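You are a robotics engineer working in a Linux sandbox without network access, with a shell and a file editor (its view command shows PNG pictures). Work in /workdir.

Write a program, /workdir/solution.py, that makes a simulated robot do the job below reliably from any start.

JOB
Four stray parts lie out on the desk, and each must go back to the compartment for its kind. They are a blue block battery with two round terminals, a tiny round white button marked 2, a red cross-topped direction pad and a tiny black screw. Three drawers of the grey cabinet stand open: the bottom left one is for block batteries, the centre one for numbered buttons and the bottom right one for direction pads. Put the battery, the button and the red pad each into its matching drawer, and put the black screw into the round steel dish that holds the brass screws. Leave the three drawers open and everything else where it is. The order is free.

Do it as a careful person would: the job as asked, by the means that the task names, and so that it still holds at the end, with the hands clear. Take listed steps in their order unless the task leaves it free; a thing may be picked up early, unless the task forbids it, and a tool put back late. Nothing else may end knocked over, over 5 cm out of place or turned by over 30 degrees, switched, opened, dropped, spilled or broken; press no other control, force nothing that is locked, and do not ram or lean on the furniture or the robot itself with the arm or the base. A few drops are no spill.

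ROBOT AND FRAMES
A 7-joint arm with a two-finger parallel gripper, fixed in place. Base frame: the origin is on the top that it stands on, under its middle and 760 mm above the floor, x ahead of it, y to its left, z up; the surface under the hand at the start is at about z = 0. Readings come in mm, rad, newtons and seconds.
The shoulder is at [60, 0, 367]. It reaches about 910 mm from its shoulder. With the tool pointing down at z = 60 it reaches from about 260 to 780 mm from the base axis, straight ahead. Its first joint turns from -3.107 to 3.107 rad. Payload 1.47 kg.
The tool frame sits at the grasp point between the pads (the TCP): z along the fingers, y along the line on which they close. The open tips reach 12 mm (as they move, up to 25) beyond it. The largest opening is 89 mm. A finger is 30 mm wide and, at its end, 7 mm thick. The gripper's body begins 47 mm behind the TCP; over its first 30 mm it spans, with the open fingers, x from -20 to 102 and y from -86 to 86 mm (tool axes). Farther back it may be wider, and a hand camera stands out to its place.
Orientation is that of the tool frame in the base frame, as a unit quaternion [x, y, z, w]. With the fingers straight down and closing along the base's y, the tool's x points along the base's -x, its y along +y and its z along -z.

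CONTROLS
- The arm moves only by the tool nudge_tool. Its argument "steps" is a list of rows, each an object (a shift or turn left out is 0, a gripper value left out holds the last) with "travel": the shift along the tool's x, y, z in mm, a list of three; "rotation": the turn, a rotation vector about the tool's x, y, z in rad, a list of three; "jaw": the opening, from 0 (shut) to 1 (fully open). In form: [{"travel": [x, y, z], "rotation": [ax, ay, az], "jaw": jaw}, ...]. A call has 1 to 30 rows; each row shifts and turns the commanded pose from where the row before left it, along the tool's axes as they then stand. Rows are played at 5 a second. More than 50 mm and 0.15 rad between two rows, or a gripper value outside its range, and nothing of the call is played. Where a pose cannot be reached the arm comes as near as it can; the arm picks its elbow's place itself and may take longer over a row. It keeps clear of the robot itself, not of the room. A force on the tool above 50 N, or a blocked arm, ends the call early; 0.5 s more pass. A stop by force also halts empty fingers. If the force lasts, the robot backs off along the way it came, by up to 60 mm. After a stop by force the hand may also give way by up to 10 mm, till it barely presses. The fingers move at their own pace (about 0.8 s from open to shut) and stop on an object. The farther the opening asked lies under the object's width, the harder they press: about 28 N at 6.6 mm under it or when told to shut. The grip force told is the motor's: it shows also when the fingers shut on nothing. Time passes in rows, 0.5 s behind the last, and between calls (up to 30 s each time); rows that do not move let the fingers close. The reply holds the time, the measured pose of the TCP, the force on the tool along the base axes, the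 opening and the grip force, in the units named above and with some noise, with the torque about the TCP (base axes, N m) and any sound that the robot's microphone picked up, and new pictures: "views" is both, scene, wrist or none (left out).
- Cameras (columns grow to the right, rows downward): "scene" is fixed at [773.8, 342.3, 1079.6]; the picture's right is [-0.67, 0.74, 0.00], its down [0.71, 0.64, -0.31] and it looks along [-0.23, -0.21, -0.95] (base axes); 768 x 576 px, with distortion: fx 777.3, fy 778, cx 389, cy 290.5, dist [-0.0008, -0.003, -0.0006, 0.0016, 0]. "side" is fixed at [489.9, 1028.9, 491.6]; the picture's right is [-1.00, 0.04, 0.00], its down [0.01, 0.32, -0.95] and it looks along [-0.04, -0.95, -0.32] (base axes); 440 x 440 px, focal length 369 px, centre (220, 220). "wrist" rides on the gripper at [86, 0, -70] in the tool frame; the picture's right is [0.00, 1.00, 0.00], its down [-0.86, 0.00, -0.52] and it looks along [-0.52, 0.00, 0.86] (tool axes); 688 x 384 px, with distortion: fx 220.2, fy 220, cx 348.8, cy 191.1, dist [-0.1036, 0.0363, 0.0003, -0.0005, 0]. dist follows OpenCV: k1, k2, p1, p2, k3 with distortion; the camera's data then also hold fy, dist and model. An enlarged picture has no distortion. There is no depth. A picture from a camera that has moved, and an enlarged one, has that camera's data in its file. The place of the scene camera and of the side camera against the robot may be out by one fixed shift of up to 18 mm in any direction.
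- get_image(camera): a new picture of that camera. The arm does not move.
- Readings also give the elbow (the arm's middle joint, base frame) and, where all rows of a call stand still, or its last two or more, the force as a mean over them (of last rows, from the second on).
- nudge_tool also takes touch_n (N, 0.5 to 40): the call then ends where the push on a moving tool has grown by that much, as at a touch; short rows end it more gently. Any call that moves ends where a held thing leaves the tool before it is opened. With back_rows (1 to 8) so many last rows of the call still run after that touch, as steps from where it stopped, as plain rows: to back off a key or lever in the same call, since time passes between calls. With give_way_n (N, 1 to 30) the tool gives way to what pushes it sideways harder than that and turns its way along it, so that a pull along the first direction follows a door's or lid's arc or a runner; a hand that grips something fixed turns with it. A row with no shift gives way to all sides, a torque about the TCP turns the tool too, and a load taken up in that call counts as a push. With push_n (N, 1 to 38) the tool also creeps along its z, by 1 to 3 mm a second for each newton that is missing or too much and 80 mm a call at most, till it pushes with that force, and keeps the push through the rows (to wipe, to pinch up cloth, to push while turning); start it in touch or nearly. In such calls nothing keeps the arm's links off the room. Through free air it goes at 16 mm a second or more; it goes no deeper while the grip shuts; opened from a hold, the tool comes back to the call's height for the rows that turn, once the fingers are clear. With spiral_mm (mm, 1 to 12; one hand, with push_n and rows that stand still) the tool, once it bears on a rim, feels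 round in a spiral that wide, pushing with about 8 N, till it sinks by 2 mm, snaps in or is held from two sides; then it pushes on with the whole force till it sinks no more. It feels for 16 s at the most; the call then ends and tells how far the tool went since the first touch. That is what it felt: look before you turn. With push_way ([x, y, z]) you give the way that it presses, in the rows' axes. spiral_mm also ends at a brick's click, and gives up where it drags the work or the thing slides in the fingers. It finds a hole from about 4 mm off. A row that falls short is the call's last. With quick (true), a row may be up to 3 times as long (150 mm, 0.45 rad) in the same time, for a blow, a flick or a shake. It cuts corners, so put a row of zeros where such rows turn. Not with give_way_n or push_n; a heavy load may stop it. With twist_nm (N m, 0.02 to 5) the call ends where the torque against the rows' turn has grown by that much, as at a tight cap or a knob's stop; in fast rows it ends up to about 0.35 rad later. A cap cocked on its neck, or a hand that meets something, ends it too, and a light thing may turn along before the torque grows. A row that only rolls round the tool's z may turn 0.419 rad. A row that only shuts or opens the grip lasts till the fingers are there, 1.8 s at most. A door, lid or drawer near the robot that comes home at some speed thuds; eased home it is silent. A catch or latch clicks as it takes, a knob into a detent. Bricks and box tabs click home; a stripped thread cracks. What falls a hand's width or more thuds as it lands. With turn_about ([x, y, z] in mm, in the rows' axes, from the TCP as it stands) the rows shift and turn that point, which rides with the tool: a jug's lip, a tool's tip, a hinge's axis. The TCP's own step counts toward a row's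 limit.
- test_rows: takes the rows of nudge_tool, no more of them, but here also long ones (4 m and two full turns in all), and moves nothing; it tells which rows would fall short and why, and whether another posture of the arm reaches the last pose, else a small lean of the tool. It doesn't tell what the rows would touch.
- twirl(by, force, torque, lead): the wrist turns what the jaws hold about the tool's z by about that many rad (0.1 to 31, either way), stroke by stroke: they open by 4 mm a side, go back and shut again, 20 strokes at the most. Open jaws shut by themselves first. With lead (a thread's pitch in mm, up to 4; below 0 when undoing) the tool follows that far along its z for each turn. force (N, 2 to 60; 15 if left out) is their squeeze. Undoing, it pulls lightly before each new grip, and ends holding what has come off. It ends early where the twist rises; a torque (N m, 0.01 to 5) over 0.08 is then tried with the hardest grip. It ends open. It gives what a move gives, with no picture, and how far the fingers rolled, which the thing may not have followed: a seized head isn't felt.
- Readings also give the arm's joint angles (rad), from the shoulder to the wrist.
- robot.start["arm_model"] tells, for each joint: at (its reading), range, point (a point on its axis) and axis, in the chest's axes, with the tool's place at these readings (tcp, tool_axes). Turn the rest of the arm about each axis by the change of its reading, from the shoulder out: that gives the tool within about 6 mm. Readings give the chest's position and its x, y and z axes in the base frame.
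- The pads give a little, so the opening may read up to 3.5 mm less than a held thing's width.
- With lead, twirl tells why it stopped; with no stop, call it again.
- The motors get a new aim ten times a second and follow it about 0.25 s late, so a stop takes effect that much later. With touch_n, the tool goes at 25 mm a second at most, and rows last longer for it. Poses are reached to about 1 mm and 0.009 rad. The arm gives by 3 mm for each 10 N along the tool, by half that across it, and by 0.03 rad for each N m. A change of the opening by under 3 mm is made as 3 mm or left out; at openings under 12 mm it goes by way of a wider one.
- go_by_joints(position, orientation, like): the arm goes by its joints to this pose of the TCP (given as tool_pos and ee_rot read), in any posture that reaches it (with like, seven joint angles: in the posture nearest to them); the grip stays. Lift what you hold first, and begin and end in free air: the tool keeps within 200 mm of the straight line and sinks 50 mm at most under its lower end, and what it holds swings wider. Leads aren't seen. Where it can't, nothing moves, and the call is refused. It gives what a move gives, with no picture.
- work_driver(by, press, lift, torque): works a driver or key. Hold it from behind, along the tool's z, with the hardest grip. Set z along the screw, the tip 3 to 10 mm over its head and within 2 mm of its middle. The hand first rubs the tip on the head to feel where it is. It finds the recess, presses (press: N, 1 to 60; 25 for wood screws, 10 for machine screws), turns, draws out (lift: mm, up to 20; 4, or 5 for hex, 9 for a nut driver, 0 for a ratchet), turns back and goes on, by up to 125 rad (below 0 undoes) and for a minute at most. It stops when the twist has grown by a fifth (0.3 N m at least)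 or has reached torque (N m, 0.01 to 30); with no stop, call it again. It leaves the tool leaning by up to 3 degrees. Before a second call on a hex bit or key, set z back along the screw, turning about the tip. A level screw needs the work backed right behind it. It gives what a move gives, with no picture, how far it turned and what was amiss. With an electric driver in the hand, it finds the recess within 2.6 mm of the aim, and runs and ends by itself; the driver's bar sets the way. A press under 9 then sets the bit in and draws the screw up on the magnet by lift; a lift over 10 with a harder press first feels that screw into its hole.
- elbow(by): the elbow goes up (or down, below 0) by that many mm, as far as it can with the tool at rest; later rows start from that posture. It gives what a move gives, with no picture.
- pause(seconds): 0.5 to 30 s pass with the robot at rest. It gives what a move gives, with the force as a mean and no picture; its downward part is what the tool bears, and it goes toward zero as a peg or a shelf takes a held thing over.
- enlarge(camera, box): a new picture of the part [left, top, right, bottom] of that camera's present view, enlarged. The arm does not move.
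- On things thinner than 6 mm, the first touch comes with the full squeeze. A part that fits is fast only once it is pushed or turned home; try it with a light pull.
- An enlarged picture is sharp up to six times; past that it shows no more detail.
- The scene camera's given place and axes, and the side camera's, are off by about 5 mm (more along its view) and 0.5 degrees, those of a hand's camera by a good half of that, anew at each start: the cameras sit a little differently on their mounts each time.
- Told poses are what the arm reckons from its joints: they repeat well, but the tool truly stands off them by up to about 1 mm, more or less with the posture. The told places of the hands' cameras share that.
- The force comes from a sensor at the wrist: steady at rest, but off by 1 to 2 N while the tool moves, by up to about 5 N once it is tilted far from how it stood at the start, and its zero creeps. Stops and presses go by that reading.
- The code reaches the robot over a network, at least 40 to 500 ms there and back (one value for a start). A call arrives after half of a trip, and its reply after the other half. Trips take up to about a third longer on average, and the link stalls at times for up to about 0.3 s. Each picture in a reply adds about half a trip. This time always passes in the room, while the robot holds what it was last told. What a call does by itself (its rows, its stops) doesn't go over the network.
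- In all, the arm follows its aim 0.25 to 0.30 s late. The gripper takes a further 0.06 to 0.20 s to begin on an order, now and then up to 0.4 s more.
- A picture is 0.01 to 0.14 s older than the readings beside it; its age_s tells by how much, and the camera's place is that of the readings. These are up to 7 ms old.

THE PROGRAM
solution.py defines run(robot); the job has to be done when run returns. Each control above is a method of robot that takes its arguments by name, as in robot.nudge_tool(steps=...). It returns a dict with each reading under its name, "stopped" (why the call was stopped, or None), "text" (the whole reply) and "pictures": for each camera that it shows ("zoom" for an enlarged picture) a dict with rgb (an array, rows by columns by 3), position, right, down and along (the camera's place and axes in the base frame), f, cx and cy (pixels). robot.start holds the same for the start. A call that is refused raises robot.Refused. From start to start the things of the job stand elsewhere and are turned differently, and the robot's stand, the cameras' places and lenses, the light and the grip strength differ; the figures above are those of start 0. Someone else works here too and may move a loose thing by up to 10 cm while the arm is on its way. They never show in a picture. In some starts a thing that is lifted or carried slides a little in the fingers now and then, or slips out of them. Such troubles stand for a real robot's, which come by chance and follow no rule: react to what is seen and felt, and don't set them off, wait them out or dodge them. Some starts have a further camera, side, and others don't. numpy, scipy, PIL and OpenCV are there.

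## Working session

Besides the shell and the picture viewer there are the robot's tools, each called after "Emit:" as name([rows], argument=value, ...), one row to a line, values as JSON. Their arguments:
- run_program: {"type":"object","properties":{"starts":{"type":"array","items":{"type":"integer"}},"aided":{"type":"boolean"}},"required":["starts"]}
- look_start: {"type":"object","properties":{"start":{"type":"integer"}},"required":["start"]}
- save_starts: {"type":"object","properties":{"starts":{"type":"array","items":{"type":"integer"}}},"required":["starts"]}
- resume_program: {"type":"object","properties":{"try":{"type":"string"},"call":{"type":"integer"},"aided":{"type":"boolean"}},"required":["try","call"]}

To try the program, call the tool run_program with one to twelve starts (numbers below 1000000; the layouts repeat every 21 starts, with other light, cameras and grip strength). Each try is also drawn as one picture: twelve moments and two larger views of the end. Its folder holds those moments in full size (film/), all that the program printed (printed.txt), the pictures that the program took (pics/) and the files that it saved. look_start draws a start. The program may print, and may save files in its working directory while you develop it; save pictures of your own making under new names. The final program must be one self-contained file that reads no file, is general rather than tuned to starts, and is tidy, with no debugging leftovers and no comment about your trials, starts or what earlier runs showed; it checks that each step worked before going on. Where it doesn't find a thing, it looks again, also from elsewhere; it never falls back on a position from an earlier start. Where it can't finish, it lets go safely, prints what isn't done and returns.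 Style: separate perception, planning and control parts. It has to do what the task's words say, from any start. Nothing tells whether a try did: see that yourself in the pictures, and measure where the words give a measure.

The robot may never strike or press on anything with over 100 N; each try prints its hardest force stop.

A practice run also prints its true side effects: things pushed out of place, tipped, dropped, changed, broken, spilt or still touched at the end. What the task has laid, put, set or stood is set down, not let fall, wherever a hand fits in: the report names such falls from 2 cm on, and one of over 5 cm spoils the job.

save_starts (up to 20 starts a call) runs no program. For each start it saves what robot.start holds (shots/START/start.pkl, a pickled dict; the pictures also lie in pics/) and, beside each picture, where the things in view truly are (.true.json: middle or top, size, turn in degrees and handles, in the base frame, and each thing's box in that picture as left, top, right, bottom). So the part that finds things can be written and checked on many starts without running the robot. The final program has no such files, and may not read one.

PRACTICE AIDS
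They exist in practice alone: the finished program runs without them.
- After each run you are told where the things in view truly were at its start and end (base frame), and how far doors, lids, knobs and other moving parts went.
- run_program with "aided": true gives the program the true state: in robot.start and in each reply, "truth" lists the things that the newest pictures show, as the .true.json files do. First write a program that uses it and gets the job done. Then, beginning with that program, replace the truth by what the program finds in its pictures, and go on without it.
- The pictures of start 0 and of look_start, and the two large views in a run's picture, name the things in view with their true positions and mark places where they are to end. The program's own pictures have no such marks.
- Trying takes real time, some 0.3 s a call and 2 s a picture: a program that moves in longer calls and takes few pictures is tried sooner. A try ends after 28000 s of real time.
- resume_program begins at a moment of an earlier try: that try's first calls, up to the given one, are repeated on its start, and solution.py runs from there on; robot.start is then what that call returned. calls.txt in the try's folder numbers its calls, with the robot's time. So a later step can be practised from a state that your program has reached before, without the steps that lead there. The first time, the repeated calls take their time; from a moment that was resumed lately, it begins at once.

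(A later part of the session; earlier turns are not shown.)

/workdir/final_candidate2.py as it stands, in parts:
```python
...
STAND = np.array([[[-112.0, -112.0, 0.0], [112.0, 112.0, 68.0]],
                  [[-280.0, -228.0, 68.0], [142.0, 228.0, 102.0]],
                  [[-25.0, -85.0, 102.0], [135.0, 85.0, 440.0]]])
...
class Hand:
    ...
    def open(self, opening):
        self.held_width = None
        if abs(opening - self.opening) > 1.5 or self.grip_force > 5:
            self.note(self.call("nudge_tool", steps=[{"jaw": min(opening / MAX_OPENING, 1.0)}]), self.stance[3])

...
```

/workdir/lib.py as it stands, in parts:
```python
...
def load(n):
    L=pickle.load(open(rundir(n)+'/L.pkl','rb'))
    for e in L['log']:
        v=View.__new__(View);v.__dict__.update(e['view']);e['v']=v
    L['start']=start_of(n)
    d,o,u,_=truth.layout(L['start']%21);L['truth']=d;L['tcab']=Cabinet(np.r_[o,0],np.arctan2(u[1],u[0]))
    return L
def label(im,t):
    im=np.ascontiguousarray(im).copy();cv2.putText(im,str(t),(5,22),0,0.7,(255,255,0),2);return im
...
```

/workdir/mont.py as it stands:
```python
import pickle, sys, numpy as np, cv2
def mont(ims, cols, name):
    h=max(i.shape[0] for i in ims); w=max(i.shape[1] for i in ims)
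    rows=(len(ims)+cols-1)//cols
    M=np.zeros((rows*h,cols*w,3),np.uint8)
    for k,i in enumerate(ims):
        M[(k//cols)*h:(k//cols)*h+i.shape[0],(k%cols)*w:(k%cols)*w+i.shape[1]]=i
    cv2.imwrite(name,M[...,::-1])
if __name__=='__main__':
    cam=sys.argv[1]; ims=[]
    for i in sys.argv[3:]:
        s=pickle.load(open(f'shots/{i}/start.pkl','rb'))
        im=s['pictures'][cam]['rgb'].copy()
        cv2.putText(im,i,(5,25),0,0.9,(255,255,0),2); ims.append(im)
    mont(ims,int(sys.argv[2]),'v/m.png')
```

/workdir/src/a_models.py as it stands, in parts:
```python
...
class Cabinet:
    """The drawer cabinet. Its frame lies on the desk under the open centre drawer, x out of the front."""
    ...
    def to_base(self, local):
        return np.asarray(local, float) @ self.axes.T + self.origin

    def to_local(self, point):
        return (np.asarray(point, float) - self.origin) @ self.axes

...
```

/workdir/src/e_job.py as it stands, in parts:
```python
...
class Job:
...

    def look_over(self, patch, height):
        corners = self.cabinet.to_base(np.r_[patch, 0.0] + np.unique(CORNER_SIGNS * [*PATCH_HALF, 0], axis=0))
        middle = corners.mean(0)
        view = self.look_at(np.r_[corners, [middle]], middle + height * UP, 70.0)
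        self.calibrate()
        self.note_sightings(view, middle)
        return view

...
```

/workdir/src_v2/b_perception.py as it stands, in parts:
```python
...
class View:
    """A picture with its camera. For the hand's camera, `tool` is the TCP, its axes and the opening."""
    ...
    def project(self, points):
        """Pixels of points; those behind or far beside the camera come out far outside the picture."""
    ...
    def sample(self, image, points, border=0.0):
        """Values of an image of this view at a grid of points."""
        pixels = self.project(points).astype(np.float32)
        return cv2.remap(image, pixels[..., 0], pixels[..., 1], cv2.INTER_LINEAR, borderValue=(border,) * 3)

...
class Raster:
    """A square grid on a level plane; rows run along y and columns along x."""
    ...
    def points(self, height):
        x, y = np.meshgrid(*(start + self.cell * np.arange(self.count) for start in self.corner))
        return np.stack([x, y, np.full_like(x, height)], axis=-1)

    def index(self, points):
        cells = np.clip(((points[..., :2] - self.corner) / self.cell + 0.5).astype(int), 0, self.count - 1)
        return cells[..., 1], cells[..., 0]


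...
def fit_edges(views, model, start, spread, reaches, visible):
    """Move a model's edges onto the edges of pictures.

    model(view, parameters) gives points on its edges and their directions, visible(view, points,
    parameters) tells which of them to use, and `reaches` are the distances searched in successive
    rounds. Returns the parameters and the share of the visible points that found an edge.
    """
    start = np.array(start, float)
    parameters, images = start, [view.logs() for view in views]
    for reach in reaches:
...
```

```bash
cd /workdir && sed -n 330,662p src/b_perception.py
```

```text
def blobs(mask, smallest, largest):
    """Connected regions of a mask within a range of pixel counts, as (pixels, mask of the region)."""
    count, labels, stats, _ = cv2.connectedComponentsWithStats(mask.astype(np.uint8))
    for label in range(1, count):
        if smallest <= stats[label, cv2.CC_STAT_AREA] <= largest:
            region = labels == label
            yield np.argwhere(region)[:, ::-1], region


def likeness(measured, low, high):
    """1 within a range, falling off outside of it."""
    return float(np.exp(-(np.log(max(measured, 1e-3) / np.clip(measured, low, high)) / 0.25) ** 2))


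def surroundings(view, region, scale):
    """The pixels from 3 to 7 mm around a region."""
    return morph(region, cv2.MORPH_DILATE, 7 / scale) & ~morph(region, cv2.MORPH_DILATE, 3 / scale) & ~view.hand_mask()


def measure_patch(view, kind, region, widths, lengths):
    """A part that covers a region of a picture; the quality tells how well its size lies within these ranges."""
    size = PART_SIZE[kind]
    spots = view.on_level(np.argwhere(region)[:, ::-1], size[2] / 2)
    blur = np.eye(2) * view.mm_per_pixel(spots.mean(0)) ** 2 / 12
    variances, directions = np.linalg.eigh(np.cov(spots[:, :2].T, bias=True) + blur)
    width, length = np.sqrt(16 * variances)
    quality = likeness(width, *widths) * likeness(length, *lengths)
    return Part(kind, spots.mean(0), np.arctan2(directions[1, 1], directions[0, 1]), size, quality)


def measure_round_part(view, kind, region, ring, logs, is_wood):
    """A button or pad; the quality tells how well size and shade fit, and whether it lies free on the desk."""
    if kind == "pad":
        part = measure_patch(view, kind, region, (19, 28), (22, 33))
        part.quality *= np.interp(is_wood[ring].mean(), (0.15, 0.6), (0, 1))
    else:
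        part = measure_patch(view, kind, region, (9, 14), (9, 19))
        part.quality *= (np.interp(is_wood[ring].mean(), (0.4, 0.9), (0, 1))
                         * np.interp(abs(np.percentile(logs[region] @ (1, 0, -1), 30)), (0.15, 0.3), (1, 0)))
    return part


def measure_screw(view, region, ring, logs, is_wood, scale):
    """The black core of a dark region, without its shadow, as a screw.

    It has to lie by itself on the wood: print and wire mesh have like marks around them, and paper is less red.
    """
    light = logs.mean(-1)
    black, (dark, ground, bright) = np.percentile(light[region], 15), np.percentile(light[ring], (10, 50, 90))
    is_black = light <= black + 0.4 * abs(ground - black)
    core = morph(is_black & region, cv2.MORPH_CLOSE, 0.7 / scale)
    marks = cv2.connectedComponents((is_black & ring).astype(np.uint8))[0] - 1
    part = measure_patch(view, "screw", core, (2.0, 4.5 + scale), (6.5 - 2 * scale, 10 + scale))
    part.quality *= (np.interp((ground - black) / np.interp(scale, (0.3, 1.0), (1.6, 0.7)), (0.55, 1.0), (0, 1))
                     * np.interp(np.median(logs[core] @ (1, 0, -1)), (0.4, 0.7), (1, 0.3))
                     * np.interp(is_wood[ring].mean(), (0.15, 0.6), (0, 1))
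                     * np.interp(np.median(logs[ring] @ (1, -2, 1)), (-0.06, -0.015), (0.5, 1))
                     * np.interp(bright - dark, (0.15, 0.5), (1, 0.7)) * np.interp(marks, (1, 4), (1, 0.4)))
    return part


def measure_battery(view, pixels, region, ring, logs, cabinet):
    """Fit the block, standing or lying, to a blue region; the quality is how well the outlines agree.

    Faces seen at a slant may mirror their surroundings, so it counts for little if they are not blue.
    """
    spot = view.on_level(pixels.mean(0), 22.0)
    scale = float(view.mm_per_pixel(spot))
    step = max(int(0.5 / scale), 1)
    low = np.maximum(pixels.min(0) - int(25 / scale), 0)
    high = np.minimum(pixels.max(0) + int(25 / scale), view.size)
    rows, columns = np.mgrid[low[1]:high[1]:step, low[0]:high[0]:step]
    in_front = view.position + view.rays(np.stack([columns, rows], axis=-1)) * (scale * view.focal[0] - 25)
    visible = region[rows, columns] | view.sees(in_front, cabinet)

    def filled(outline):
        hull = cv2.convexHull(((outline - low) / step * 16).astype(np.int32))
        return (cv2.fillConvexPoly(np.zeros(rows.shape, np.uint8), hull, 1, shift=4) > 0) & visible

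    def block(values, size):
        return Part("battery", np.r_[values[:2], size[2] / 2], values[2] / 15, size)

    def mismatch(values, size):
        part = block(values, size)
        corners, facing = view.project(part.corners()), unit(view.position - part.centre) @ yaw_matrix(part.yaw)
        whole, plain = filled(corners), filled(corners[(CORNER_SIGNS * facing > 0.4).any(1)])
        return ((blob & ~whole).sum() + 0.25 * (whole & ~blob).sum() + 0.75 * (plain & ~blob).sum()) / blob.sum()

    blob, fits = filled(pixels), []
    length, width, height = PART_SIZE["battery"]
    rests = {(length, width, height): 0.0, (height, length, width): 0.06, (height, width, length): 0.08}
    for size, doubt in rests.items():
        x, y, _ = view.on_level(np.argwhere(blob).mean(0)[::-1] * step + low, size[2] / 2)
        starts = sorted((np.array([x, y, 15 * yaw]) for yaw in np.arange(0, np.pi, np.pi / 12)),
                        key=lambda values: mismatch(values, size))
        for start in starts[:3]:
            options = {"initial_simplex": start + 2.5 * np.eye(4, 3), "xatol": 0.2, "fatol": 0.003}
            fit = minimize(mismatch, start, (size,), method="Nelder-Mead", options=options)
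            fits.append((fit.fun + doubt, block(fit.x, size)))
    error, part = min(fits, key=lambda fit: fit[0])
    blue_share = is_blue(logs[rows, columns][blob]).mean()
    blue_around = ((logs[..., 2] - logs[..., 0])[ring] > 0.45).mean()
    part.quality = float(np.interp(error, (0.12, 0.45), (1, 0)) * np.interp(blue_share, (0.5, 0.64), (0, 1))
                         * np.interp(blue_around, (0.25, 0.5), (1, 0)))
    return part


def find_parts(view, kind, white, cabinet, near=None):
    """Things on the desk that may be a part of this kind, the likeliest first."""
    aim = view.on_level(view.size / 2, 0.0) if near is None else near
    scale = float(view.mm_per_pixel(aim))
    smallest, largest = {"battery": (200, 3000), "button": (35, 330), "pad": (200, 1000), "screw": (4, 70)}[kind]
    logs = view.logs(max(0.7, 0.5 / scale), white, 3) if kind == "battery" else view.logs(max(0.6, 0.25 / scale), white)
    is_wood, parts = wood_mask(view, white, 0.08), []
    for pixels, region in blobs(part_mask(view, logs, kind, scale), smallest / scale ** 2, largest / scale ** 2):
        spot = view.on_level(pixels.mean(0), PART_SIZE[kind][2] / 2)
        cut_off = (pixels.min(0) < 1).any() or (pixels.max(0) > view.size - 2).any()
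        if cut_off or np.linalg.norm(spot[:2]) > 1000 or not view.sees(spot, cabinet):
            continue
        spot_scale = float(view.mm_per_pixel(spot))
        ring = surroundings(view, region, spot_scale)
        if not ring.any():
            continue
        if kind == "battery":
            parts.append(measure_battery(view, pixels, region, ring, logs, cabinet))
        elif kind == "screw":
            parts.append(measure_screw(view, region, ring, logs, is_wood, spot_scale))
        else:
            parts.append(measure_round_part(view, kind, region, ring, logs, is_wood))
    return sorted((part for part in parts if part.quality > 0.25), key=lambda part: -part.quality)


def circle_evidence(view, cabinet, raster, height, radius, tolerance):
    """For each cell of a level, how much of a circle around it the picture's edges follow."""
    grid = raster.points(height)
    seen = view.sees(grid, cabinet) & ~sight_blocked(view.position, grid, STAND + np.array([[-2.0], [2.0]]))
    seen = morph(seen, cv2.MORPH_ERODE, 2).astype(np.float32)
    scale = max(view.mm_per_pixel(grid.mean((0, 1))), 0.2)
    along_y, along_x = np.gradient(view.sample(view.logs(0.6 * raster.cell / scale).mean(-1), grid), raster.cell)
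    strength, direction = seen * np.tanh(np.hypot(along_x, along_y) / 0.04), np.arctan2(along_y, along_x)
    y, x = raster.cell * np.mgrid[-55:56, -55:56]
    ring = np.exp(-((np.hypot(x, y) - radius) / tolerance) ** 2)
    radial = sum(cv2.filter2D(strength * wave(2 * direction), -1, ring * wave(2 * np.arctan2(y, x)))
                 for wave in (np.cos, np.sin))
    return radial / np.maximum(cv2.filter2D(seen, -1, ring), 0.65 * ring.sum())


def find_dishes(view, cabinet, near, half_width):
    """Places around `near` where edges run in a circle of the dish's size, as (quality, centre of the rim)."""
    raster = Raster(near, half_width, max(half_width / 250, 1.0))
    score = circle_evidence(view, cabinet, raster, DISH_RIM, DISH_RADIUS - 1.5, 3.0)
    peaks = (score > 0.42) & (score == cv2.dilate(score, disc(25 / raster.cell)))
    return sorted(zip(score[peaks], raster.points(DISH_RIM)[peaks]), key=lambda sighting: -sighting[0])


def measure_dish(view, cabinet, near, leeway):
    """From close by, where both the rim and the edge of the dish's floor fit best, as (quality, centre of the rim)."""
    raster = Raster(near, DISH_RADIUS + leeway + 8, 1.0)
    score = sum(circle_evidence(view, cabinet, raster, height, radius, 1.2)
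                for height, radius in ((DISH_RIM, DISH_RADIUS), (DISH_FLOOR, DISH_FLOOR_RADIUS))) / 2
    centres = raster.points(DISH_RIM)
    allowed = np.linalg.norm((centres - near)[..., :2], axis=-1) <= leeway
    return score[allowed].max(), centres[allowed][score[allowed].argmax()]


def brass_area(view, white, rim_centre):
    """How many square mm of a dish's floor have the colour of brass."""
    grid = Raster(rim_centre, 28.0, 0.5).points(DISH_FLOOR)
    warmth, hue = (view.sample(image, grid) for image in warmth_and_hue(view, white))
    return ((warmth > np.median(warmth) + 0.25) & (hue < 0.1)).sum() * 0.25


def floor_things(view, raster, height, usable):
    """Mask of what lies on a plain floor: whatever differs from its surroundings in light or colour."""
    logs = view.sample(view.logs(1.0), raster.points(height), border=3.0)
    _, nearest = cv2.distanceTransformWithLabels((~usable).astype(np.uint8), cv2.DIST_L2, 3,
                                                 labelType=cv2.DIST_LABEL_PIXEL)
    filled = logs[usable][nearest - 1] if usable.any() else logs
    contrast = filled - local_background(filled, 45 / raster.cell)
    tint = np.diff(filled, axis=-1)
    coloured = np.linalg.norm(tint - np.median(tint[usable], axis=0), axis=-1) > 0.25
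    things = ((np.abs(contrast.mean(-1)) > 0.2) | coloured) & usable
    return morph(morph(things, cv2.MORPH_CLOSE, 2 / raster.cell), cv2.MORPH_OPEN, 1 / raster.cell)


def blue_things(view, raster, height, usable):
    """Mask of the blue things whose tops are at a height, with a rim; the long shadows that they cast are left out."""
    red, _, blue = np.moveaxis(view.sample(view.logs(1.5), raster.points(height)), -1, 0)
    things = (blue - red > np.median((blue - red)[usable]) + 0.3) & morph(usable, cv2.MORPH_DILATE, 4 / raster.cell)
    things = morph(morph(things, cv2.MORPH_OPEN, 1 / raster.cell), cv2.MORPH_CLOSE, 6 / raster.cell)
    return morph(things, cv2.MORPH_DILATE, 3 / raster.cell)


class Clutter:
    """Loose things, given as (top height, footprint mask) and kept as distances from the footprints."""

    def __init__(self, raster, layers):
        self.raster, self.layers = raster, []
        for top, mask in layers:
            outside, inside = (cv2.distanceTransform(side.astype(np.uint8), cv2.DIST_L2, 3) for side in (~mask, mask))
            self.layers.append((top, (np.clip(outside - inside, -200, 200) - 0.5) * raster.cell))

    def gap(self, points):
        cells = self.raster.index(points)
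        return np.min([np.maximum(distance[cells], points[..., 2] - top) for top, distance in self.layers], axis=0)


class DeskMap:
    """The room that things on the desk may fill: whatever a picture shows bare desk through is empty."""
    LEVELS = (2.0, 14.0, 28.0, 50.0, 80.0, 100.0)

    def __init__(self, cabinet, white):
        self.raster, self.white = Raster(cabinet.to_base([260, 180, 0]), 640, 3.0), white
        x, y, _ = np.moveaxis(cabinet.to_local(self.raster.points(0.0)), -1, 0)
        at_cabinet = (x < DRAWER_FRONT + HANDLE_DEPTH + 4) & (np.abs(y) < CABINET_HALF + 4)
        self.filled = [~at_cabinet for _ in self.LEVELS[1:]]

    def add(self, view):
        bare = morph(wood_mask(view, self.white) & ~view.hand_mask(), cv2.MORPH_OPEN, 2).astype(np.float32)
        for height, filled in zip(self.LEVELS, self.filled):
            filled &= view.sample(bare, self.raster.points(height)) < 0.9

    def forget(self, part):
        """Clear the room of a part that has been taken away."""
        distance = np.linalg.norm(self.raster.points(0.0)[..., :2] - part.centre[:2], axis=-1)
        for filled in self.filled:
            filled &= distance > part.radius + 3

    def clutter(self, parts=(), without=()):
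        """The map as obstacles, with known parts added and with discs, as (centre, radius), left out."""
        grid, layers = self.raster.points(0.0), []

        def around(centre, radius):
            return np.linalg.norm(grid[..., :2] - centre[:2], axis=-1) < radius

        support = ~np.any([np.zeros(grid.shape[:2], bool)] + [around(*spot) for spot in without], axis=0)
        for top, filled in zip(self.LEVELS[1:], self.filled):
            layers.append((top, morph(filled & support, cv2.MORPH_OPEN, 1)))
            support = morph(layers[-1][1], cv2.MORPH_DILATE, 1)
        layers += [(part.size[2] + 4, around(part.centre, part.radius + 1)) for part in parts]
        return Clutter(self.raster, layers)


@dataclass
class Snapshot:
    """A view, with the stance it was taken from and the points it frames, so that it can be taken again."""
    view: View
    stance: np.ndarray
    frame: np.ndarray


@dataclass
class Place:
    """A level floor to set a part down on, within `half` of its centre, and what already lies there.

    `floor` marks its cells in the raster of the contents, and `snapshots` show it before the part came.
    """
    name: str
    centre: np.ndarray
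    yaw: float
    half: np.ndarray
    contents: Clutter
    floor: np.ndarray = None
    snapshots: list = None
    drawer: tuple = None

    def spot(self, local):
        return np.c_[local, np.zeros(len(local))] @ yaw_matrix(self.yaw).T + self.centre


def drawer_place(snapshot, cabinet, kind):
    """What lies in a drawer is taken to be as tall as the kind of part that it is for."""
    drawer, view = DRAWER_OF[kind], snapshot.view
    low, high = cabinet.inside(drawer)
    centre, half = cabinet.to_base(np.r_[(low + high)[:2] / 2, low[2]]), (high - low)[:2] / 2
    raster = Raster(centre, 150, 0.75)
    grid = raster.points(centre[2])
    floor = (np.abs((grid - centre) @ cabinet.axes)[..., :2] < half - 4).all(-1)
    floor[floor] = view.sees(grid[floor], cabinet, drawer)
    floor = morph(floor, cv2.MORPH_ERODE, 3)
    top = centre[2] + PART_SIZE[kind][2]
    if kind == "battery":
        contents = Clutter(raster, [(top + 4, blue_things(view, raster, top, floor))])
    else:
        contents = Clutter(raster, [(top, floor_things(view, raster, centre[2], floor))])
    return Place("drawer", centre, cabinet.yaw, half - 10, contents, floor, [snapshot], drawer)


def dish_place(snapshot, rim_centre):
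    centre = np.r_[rim_centre[:2], DISH_FLOOR]
    raster = Raster(centre, 120, 0.5)
    grid = raster.points(DISH_FLOOR)
    radius = np.linalg.norm(grid - centre, axis=-1)
    screws = floor_things(snapshot.view, raster, DISH_FLOOR, radius < DISH_FLOOR_RADIUS - 6)
    wall = (radius > DISH_FLOOR_RADIUS - 4) & (radius < DISH_RADIUS + 1)
    contents = Clutter(raster, [(DISH_FLOOR + 3, screws), (DISH_RIM, wall)])
    return Place("dish", centre, 0.0, np.full(2, 18.0), contents, radius < DISH_FLOOR_RADIUS, [snapshot])


def open_place(clutter, cabinet, shoulder):
    """A bare stretch of the desk before the cabinet, at a distance where the hand may come from any side."""
    local = np.array(list(product(range(190, 351, 10), range(-120, 201, 10), [0.0])))
    spots = cabinet.to_base(local)
    strain = np.maximum(np.abs(np.linalg.norm((spots - shoulder)[:, :2], axis=1) - 410) - 40, 0)
    merit = np.minimum(clutter.gap(spots), 90.0) - 0.1 * np.linalg.norm(local - [210, 0, 0], axis=1) - 0.3 * strain
    return Place("desk", spots[merit.argmax()], cabinet.yaw, np.full(2, 10.0), clutter)


def newcomer_area(place, earlier, view, kind):
    """Area of the largest patch of a place's floor that has come to look like a kind of part; shadows do not.

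    What lay in a drawer before may have shifted with it, so there the whole of such area must have grown, too.
    """
    raster, floor = place.contents.raster, place.floor
    grid = raster.points(place.centre[2])

    def resemblance(picture):
        red, green, blue = np.moveaxis(picture.sample(picture.logs(1.0), grid), -1, 0)
        if kind in ("battery", "pad"):
            tint = blue - red if kind == "battery" else red - green
            return tint - np.median(tint[floor])
        operation = cv2.MORPH_TOPHAT if kind == "button" else cv2.MORPH_BLACKHAT
        return cv2.morphologyEx(green, operation, disc(0.9 * PART_SIZE[kind][1] / raster.cell))

    before, now, seen = resemblance(earlier), resemblance(view), floor & view.sees(grid)
    changed = (now - cv2.dilate(before, disc(1.0 / raster.cell)) > 0.2) & seen
    patches = blobs(morph(changed, cv2.MORPH_CLOSE, 1.5 / raster.cell), 1, np.inf)
    cells = max((len(pixels) for pixels, _ in patches), default=0)
    if place.drawer is not None:
        cells = min(cells, (now[seen] > 0.35).sum() - (before[seen] > 0.35).sum())
    return float(cells * raster.cell ** 2)
```

```bash
cd /workdir && cp final_candidate2.py solution.py && cat > t101.py <<'E'
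from lib import *
ims=[]
for L in range(21):
    s=pickle.load(open(f'shots/{L}/start.pkl','rb'))
    v=View(s['pictures']['scene'])
    r=Raster(np.array([0,0,0.]),330,2.0)
    g=r.points(102.)
    im=v.sample(v.rgb.astype(np.float32),g).astype(np.uint8)
    im=np.ascontiguousarray(im)
    def px(p):
        i=r.index(np.array([p[0],p[1],0.])); return (int(i[1]),int(i[0]))
    for b,c in ((STAND[1],(255,255,0)),):
        cv2.rectangle(im,px(b[0]),px(b[1]),c,1)
    cv2.rectangle(im,px((-140,-130)),px((140,218)),(0,255,0),1)
    ims.append(label(im,L))
mont(ims,7,'v/m.png')
E
python3 t101.py; sed -n 1,110p src/b_perception.py | grep -n "class Raster" -A22
```

```text
96:class Raster:
97-    """A square grid on a level plane; rows run along y and columns along x."""
98-
99-    def __init__(self, centre, half_width, cell):
100-        self.cell = cell
101-        self.count = int(2 * half_width / cell) + 1
102-        self.corner = np.asarray(centre, float)[:2] - half_width
103-
104-    def points(self, height):
105-        x, y = np.meshgrid(*(start + self.cell * np.arange(self.count) for start in self.corner))
106-        return np.stack([x, y, np.full_like(x, height)], axis=-1)
107-
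108-    def index(self, points):
109-        cells = np.clip(((points[..., :2] - self.corner) / self.cell + 0.5).astype(int), 0, self.count - 1)
110-        return cells[..., 1], cells[..., 0]
```

View /workdir/v/m.png

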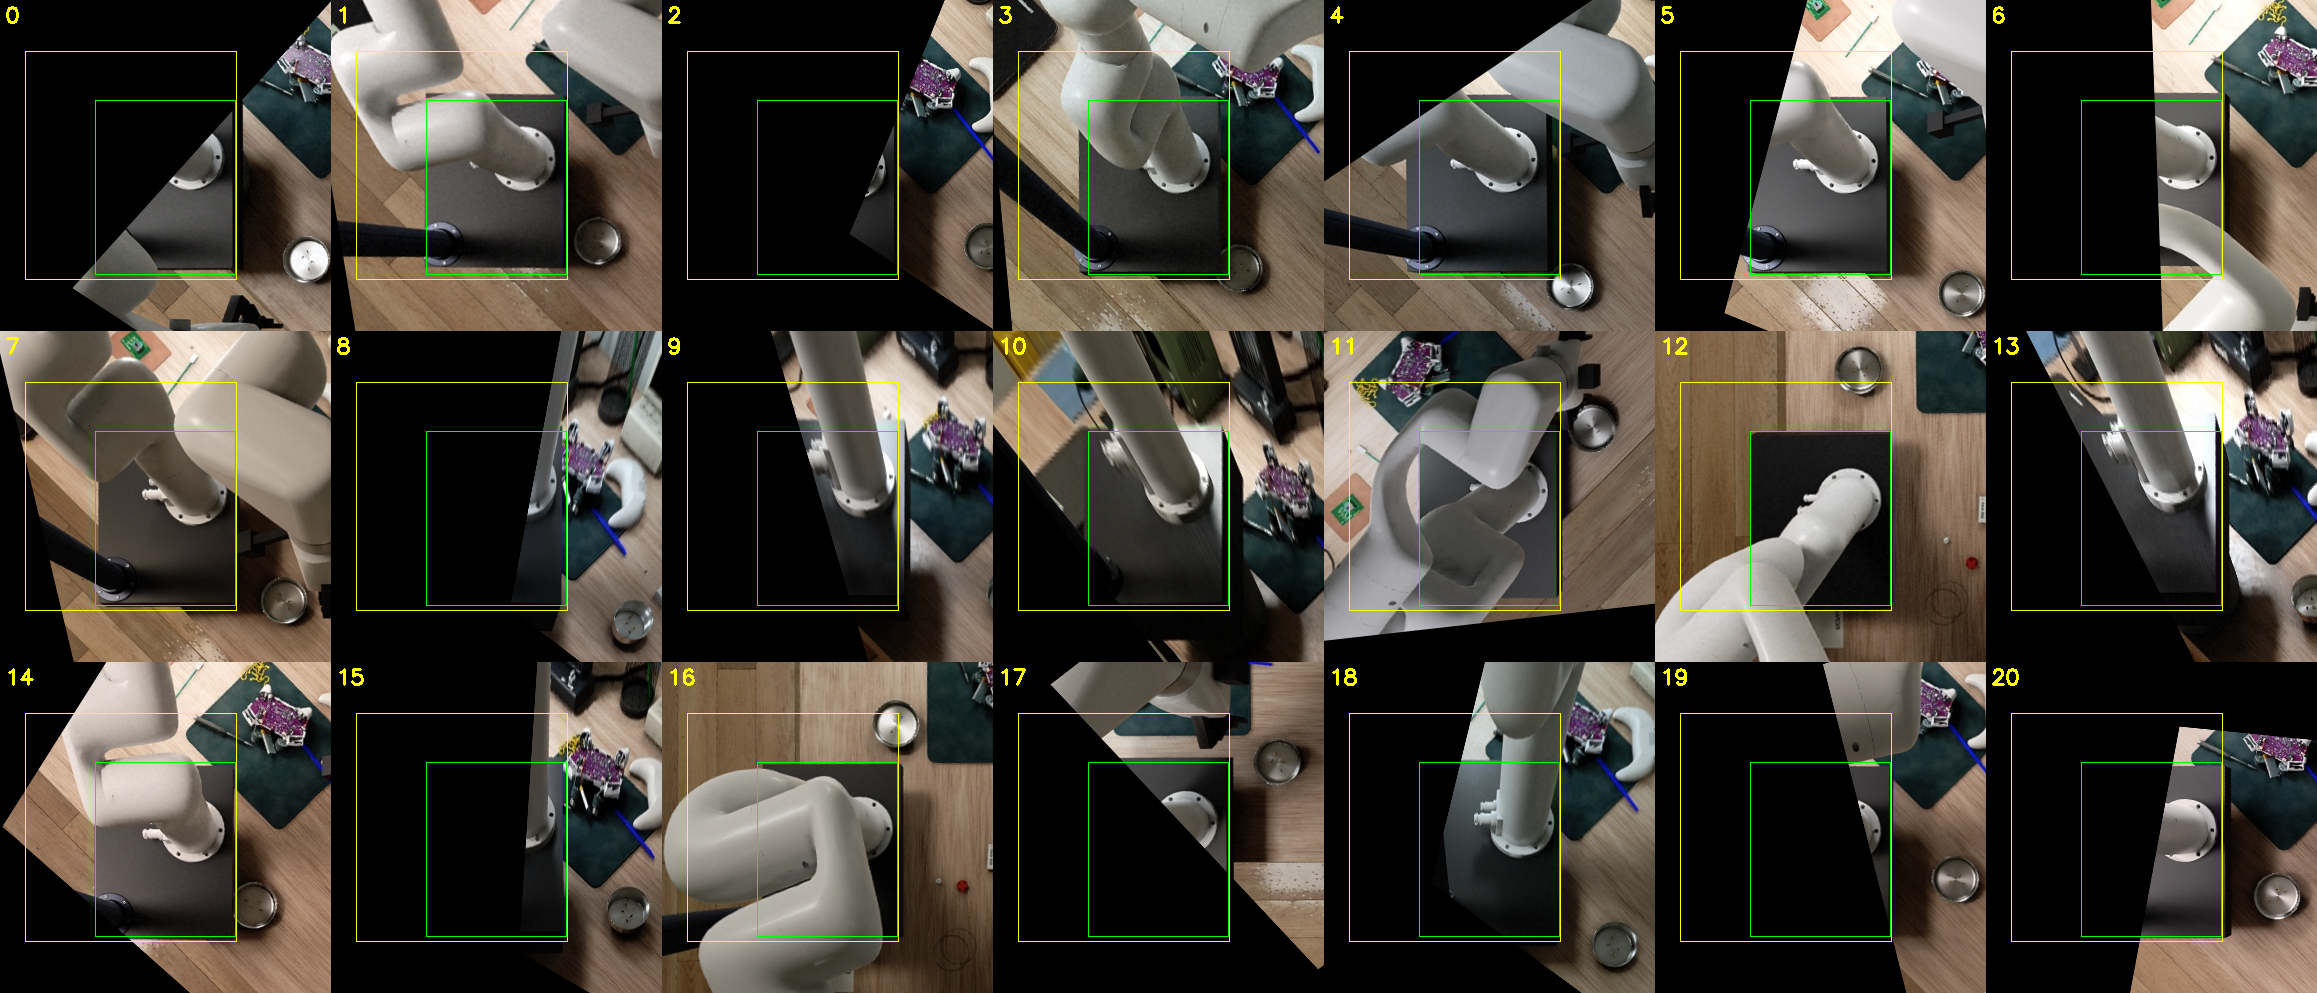

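```bash
cd /workdir && python3 truth.py | cut -c1-170; cat edit.py
```

```text
0 o [782. 116.] u [-0.71  0.71] base (470, -634) ('attery', (349, 49), 56) ('button', (251, -212), 106) ('on pad', (118, -151), 19) ('w dish', (430, -328), 170)
1 o [747.  80.] u [-0.71  0.71] base (471, -584) ('attery', (337, 142), 92) ('button', (323, -130), 99) ('on pad', (193, -171), 54) ('w dish', (449, -339), 22)
2 o [712. 116.] u [-0.71  0.71] base (421, -585) ('attery', (255, -32), 78) ('button', (318, -150), 75) ('on pad', (222, -125), 17) ('w dish', (285, -268), 47)
3 o [712. 116.] u [-0.71  0.71] base (421, -585) ('attery', (337, 52), 79) ('button', (266, -45), 105) ('on pad', (210, -219), 176) ('w dish', (436, -333), 92)
4 o [747. 151.] u [-0.71  0.71] base (421, -634) ('attery', (210, 159), 159) ('button', (288, -86), 86) ('on pad', (131, -156), 1) ('w dish', (482, -352), 70)
5 o [782. 116.] u [-0.71  0.71] base (470, -634) ('attery', (222, 86), 165) ('button', (205, -40), 18) ('on pad', (144, -118), 15) ('w dish', (453, -257), 26)
6 o [782. 116.] u [-0.71  0.71] base (470, -634) ('attery', (263, -38), 96) ('button', (333, -119), 18) ('on pad', (195, -168), 85) ('w dish', (289, -220), 12)
7 o [712. 116.] u [-0.71  0.71] base (421, -585) ('attery', (183, 131), 26) ('button', (278, -190), 104) ('on pad', (189, -115), 135) ('w dish', (400, -293), 144)
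8 o [747.  80.] u [-0.71  0.71] base (471, -584) ('attery', (292, 52), 36) ('button', (321, -108), 34) ('on pad', (210, -148), 174) ('w dish', (287, -242), 176)
9 o [747.  80.] u [-0.71  0.71] base (471, -584) ('attery', (296, 37), 31) ('button', (322, -90), 59) ('on pad', (186, -147), 0) ('w dish', (280, -280), 88)
10 o [712. 116.] u [-0.71  0.71] base (421, -585) ('attery', (202, 96), 27) ('button', (335, -85), 44) ('on pad', (205, -165), 50) ('w dish', (419, -183), 84)
11 o [ 151. -747.] u [0.71 0.71] base (421, -634) ('attery', (266, -193), 145) ('button', (249, -156), 164) ('on pad', (223, -240), 31) ('w dish', (478, -430), 89)
12 o [471. 285.] u [-1. -0.] base (471, -284) ('attery', (330, 166), 115) ('button', (232, -167), 62) ('on pad', (178, -117), 39) ('w dish', (410, -534), 91)
13 o [712.  45.] u [-0.71  0.71] base (471, -535) ('attery', (52, -14), 46) ('button', (232, -65), 35) ('on pad', (198, -200), 53) ('w dish', (302, -278), 42)
14 o [747.  80.] u [-0.71  0.71] base (471, -584) ('attery', (79, -33), 58) ('button', (318, -198), 71) ('on pad', (212, -145), 27) ('w dish', (444, -361), 117)
15 o [747.  80.] u [-0.71  0.71] base (471, -584) ('attery', (316, -131), 147) ('button', (357, -135), 146) ('on pad', (184, -146), 156) ('w dish', (299, -334), 172)
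16 o [472. 285.] u [-1. -0.] base (472, -284) ('attery', (213, 170), 55) ('button', (269, -180), 22) ('on pad', (218, -169), 170) ('w dish', (358, -517), 165)
17 o [ 585. -472.] u [0. 1.] base (471, -585) ('attery', (299, 135), 175) ('button', (278, -57), 83) ('on pad', (201, -249), 27) ('w dish', (352, -373), 20)
18 o [712.  45.] u [-0.71  0.71] base (471, -535) ('attery', (-3, -36), 151) ('button', (232, -68), 1) ('on pad', (189, -166), 84) ('w dish', (404, -207), 169)
19 o [712.  45.] u [-0.71  0.71] base (471, -535) ('attery', (321, 77), 156) ('button', (348, -171), 88) ('on pad', (176, -164), 123) ('w dish', (349, -287), 113)
20 o [747. 151.] u [-0.71  0.71] base (421, -634) ('attery', (333, -53), 136) ('button', (270, -231), 129) ('on pad', (210, -178), 88) ('w dish', (364, -379), 53)
block battery 21 [  -3 -193] [349 170] 24.0 [26.0, 18.0, 48.0]
bottom left spares cabinet drawer inside 19 [  0 115] [  0 116] 12.0 [102.0, 145.0]
face button 21 [ 205 -231] [357 -40] 5.0 [12.0, 12.0, 10.0]
middle middle spares cabinet drawer inside 19 [0 0] [0 0] 89.0 [102.0, 145.0]
red direction pad 21 [ 118 -249] [ 223 -115] 4.0 [25.0, 25.0, 8.0]
bottom right spares cabinet drawer inside 20 [   0 -116] [   0 -115] 12.0 [102.0, 145.0]
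screw dish 21 [ 280 -534] [ 482 -183] 12.0 [100.0, 98.0, 24.0]
repair card 10 [491  -4] [491  -4] 0.0 [127.0, 76.0, 0.0]
rubber stamp 5 [491 154] [492 155] 39.0 [62.0, 32.0, 78.0]
open ink pad 5 [391 134] [391 135] 6.0 [85.0, 60.0, 11.0]
isopropyl alcohol spray trigger 13 [-103 -428] [-102 -427] 180.0 None
blue spare shell 9 [-106 -245] [-104 -244] 620.0 [164.0, 103.0, 19.0]
left trigger 5 [  79 -570] [  81 -569] 40.0 None
opened game controller 4 [ 130 -606] [ 130 -605] 32.0 [147.0, 80.0, 25.0]
right trigger 2 [ 107 -661] [ 108 -661] 40.0 None
pad tester plug 6 [-217 -505] [-216 -504] 140.0 [36.0, 40.0, 43.0]
controller rear shell 5 [  37 -497] [  38 -496] 12.0 [164.0, 103.0, 19.0]
silver-faced rumble motor 3 [ 160 -566] [ 160 -566] 12.0 [24.0, 24.0, 20.0]
isopropyl alcohol spray 6 [-133 -427] [-133 -427] 112.0 [99.0, 52.0, 225.0]
white cell pack 9 [ 149 -233] [ 150 -232] 5.0 [54.0, 24.0, 10.0]
blue cell pack 6 [ 108 -229] [ 108 -228] 5.0 [54.0, 24.0, 10.0]
black cell pack 6 [  66 -225] [  66 -224] 5.0 [54.0, 24.0, 10.0]
blue pry tool 7 [ 129 -464] [ 130 -464] 4.0 [150.0, 7.0, 3.0]
top right spares cabinet drawer 8 [-118 -116] [-118 -115] 184.0 None
soda crystals tub 8 [-106 -455] [-106 -454] 664.0 [110.0, 110.0, 107.0]
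charge key 8 [ -24 -351] [ -24 -350] 27.0 None
cell charger plug 3 [-216 -315] [-216 -315] 140.0 [36.0, 40.0, 43.0]
store key 3 [ -51 -351] [ -50 -350] 27.0 None
cell charger 2 [ -53 -315] [ -53 -315] 29.0 [120.0, 100.0, 58.0]
black spare shell 5 [-106  -55] [-104  -54] 620.0 [164.0, 103.0, 19.0]
middle middle spares cabinet drawer 4 [1 0] [2 0] 107.0 None
left bumper button 1 [  81 -580] [  81 -580] 23.0 None
red battery lead 1 [ 158 -622] [ 158 -622] 34.0 None
wireless mouse box 3 [-106 -665] [-106 -664] 705.0 [160.0, 55.0, 190.0]
pad tester switch 1 [ -89 -509] [ -89 -509] 31.0 None
lid 2 [-106 -455] [-106 -454] 716.0 [118.0, 118.0, 10.0]
top middle spares cabinet drawer 3 [-119    0] [-118    0] 184.0 None
top left spares cabinet drawer 2 [-119  115] [-118  115] 184.0 None
middle left spares cabinet drawer 2 [-119  115] [-118  115] 107.0 None
bottom left spares cabinet drawer 1 [  0 116] [  0 116] 30.0 None
middle right spares cabinet drawer 2 [-118 -116] [-118 -115] 107.0 None
def sub(path, pairs):
    s = open(path).read()
    for a, b in pairs:
        assert s.count(a) == 1, (path, s.count(a), a)
        s = s.replace(a, b)
    open(path, 'w').write(s)
def between(path, a, b, new):
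    s = open(path).read()
    assert s.count(a) == 1, (path, s.count(a), a)
    i = s.index(a); j = s.index(b, i + len(a)) if b else len(s)
    open(path, 'w').write(s[:i] + new + s[j:])
```

```bash
cd /workdir && cat > t102.py <<'E'
from lib import *
L=load('42.121'); cab=Cabinet(*L['cab'])
ims=[]
for i,e in enumerate(L['log']):
    p=cab.to_local(e['v'].position)
    if p[1]>560 and e['tag']=='look_over' and len(ims)<4:
        v=e['v']; im=np.ascontiguousarray(v.rgb).copy()
        for x in range(-100,501,100):
            for y in range(500,1001,100):
                q=v.project(cab.to_base([x,y,0]))
                if 0<q[0]<im.shape[1] and 0<q[1]<im.shape[0]:
                    cv2.circle(im,(int(q[0]),int(q[1])),3,(255,0,255),-1); cv2.putText(im,f'{x},{y}',(int(q[0])+3,int(q[1])),0,0.4,(255,255,0),1)
        ims.append(label(im,i))
mont(ims[:2],2,'v/m.png')
E
python3 t102.py
```

```text
(no output)
```

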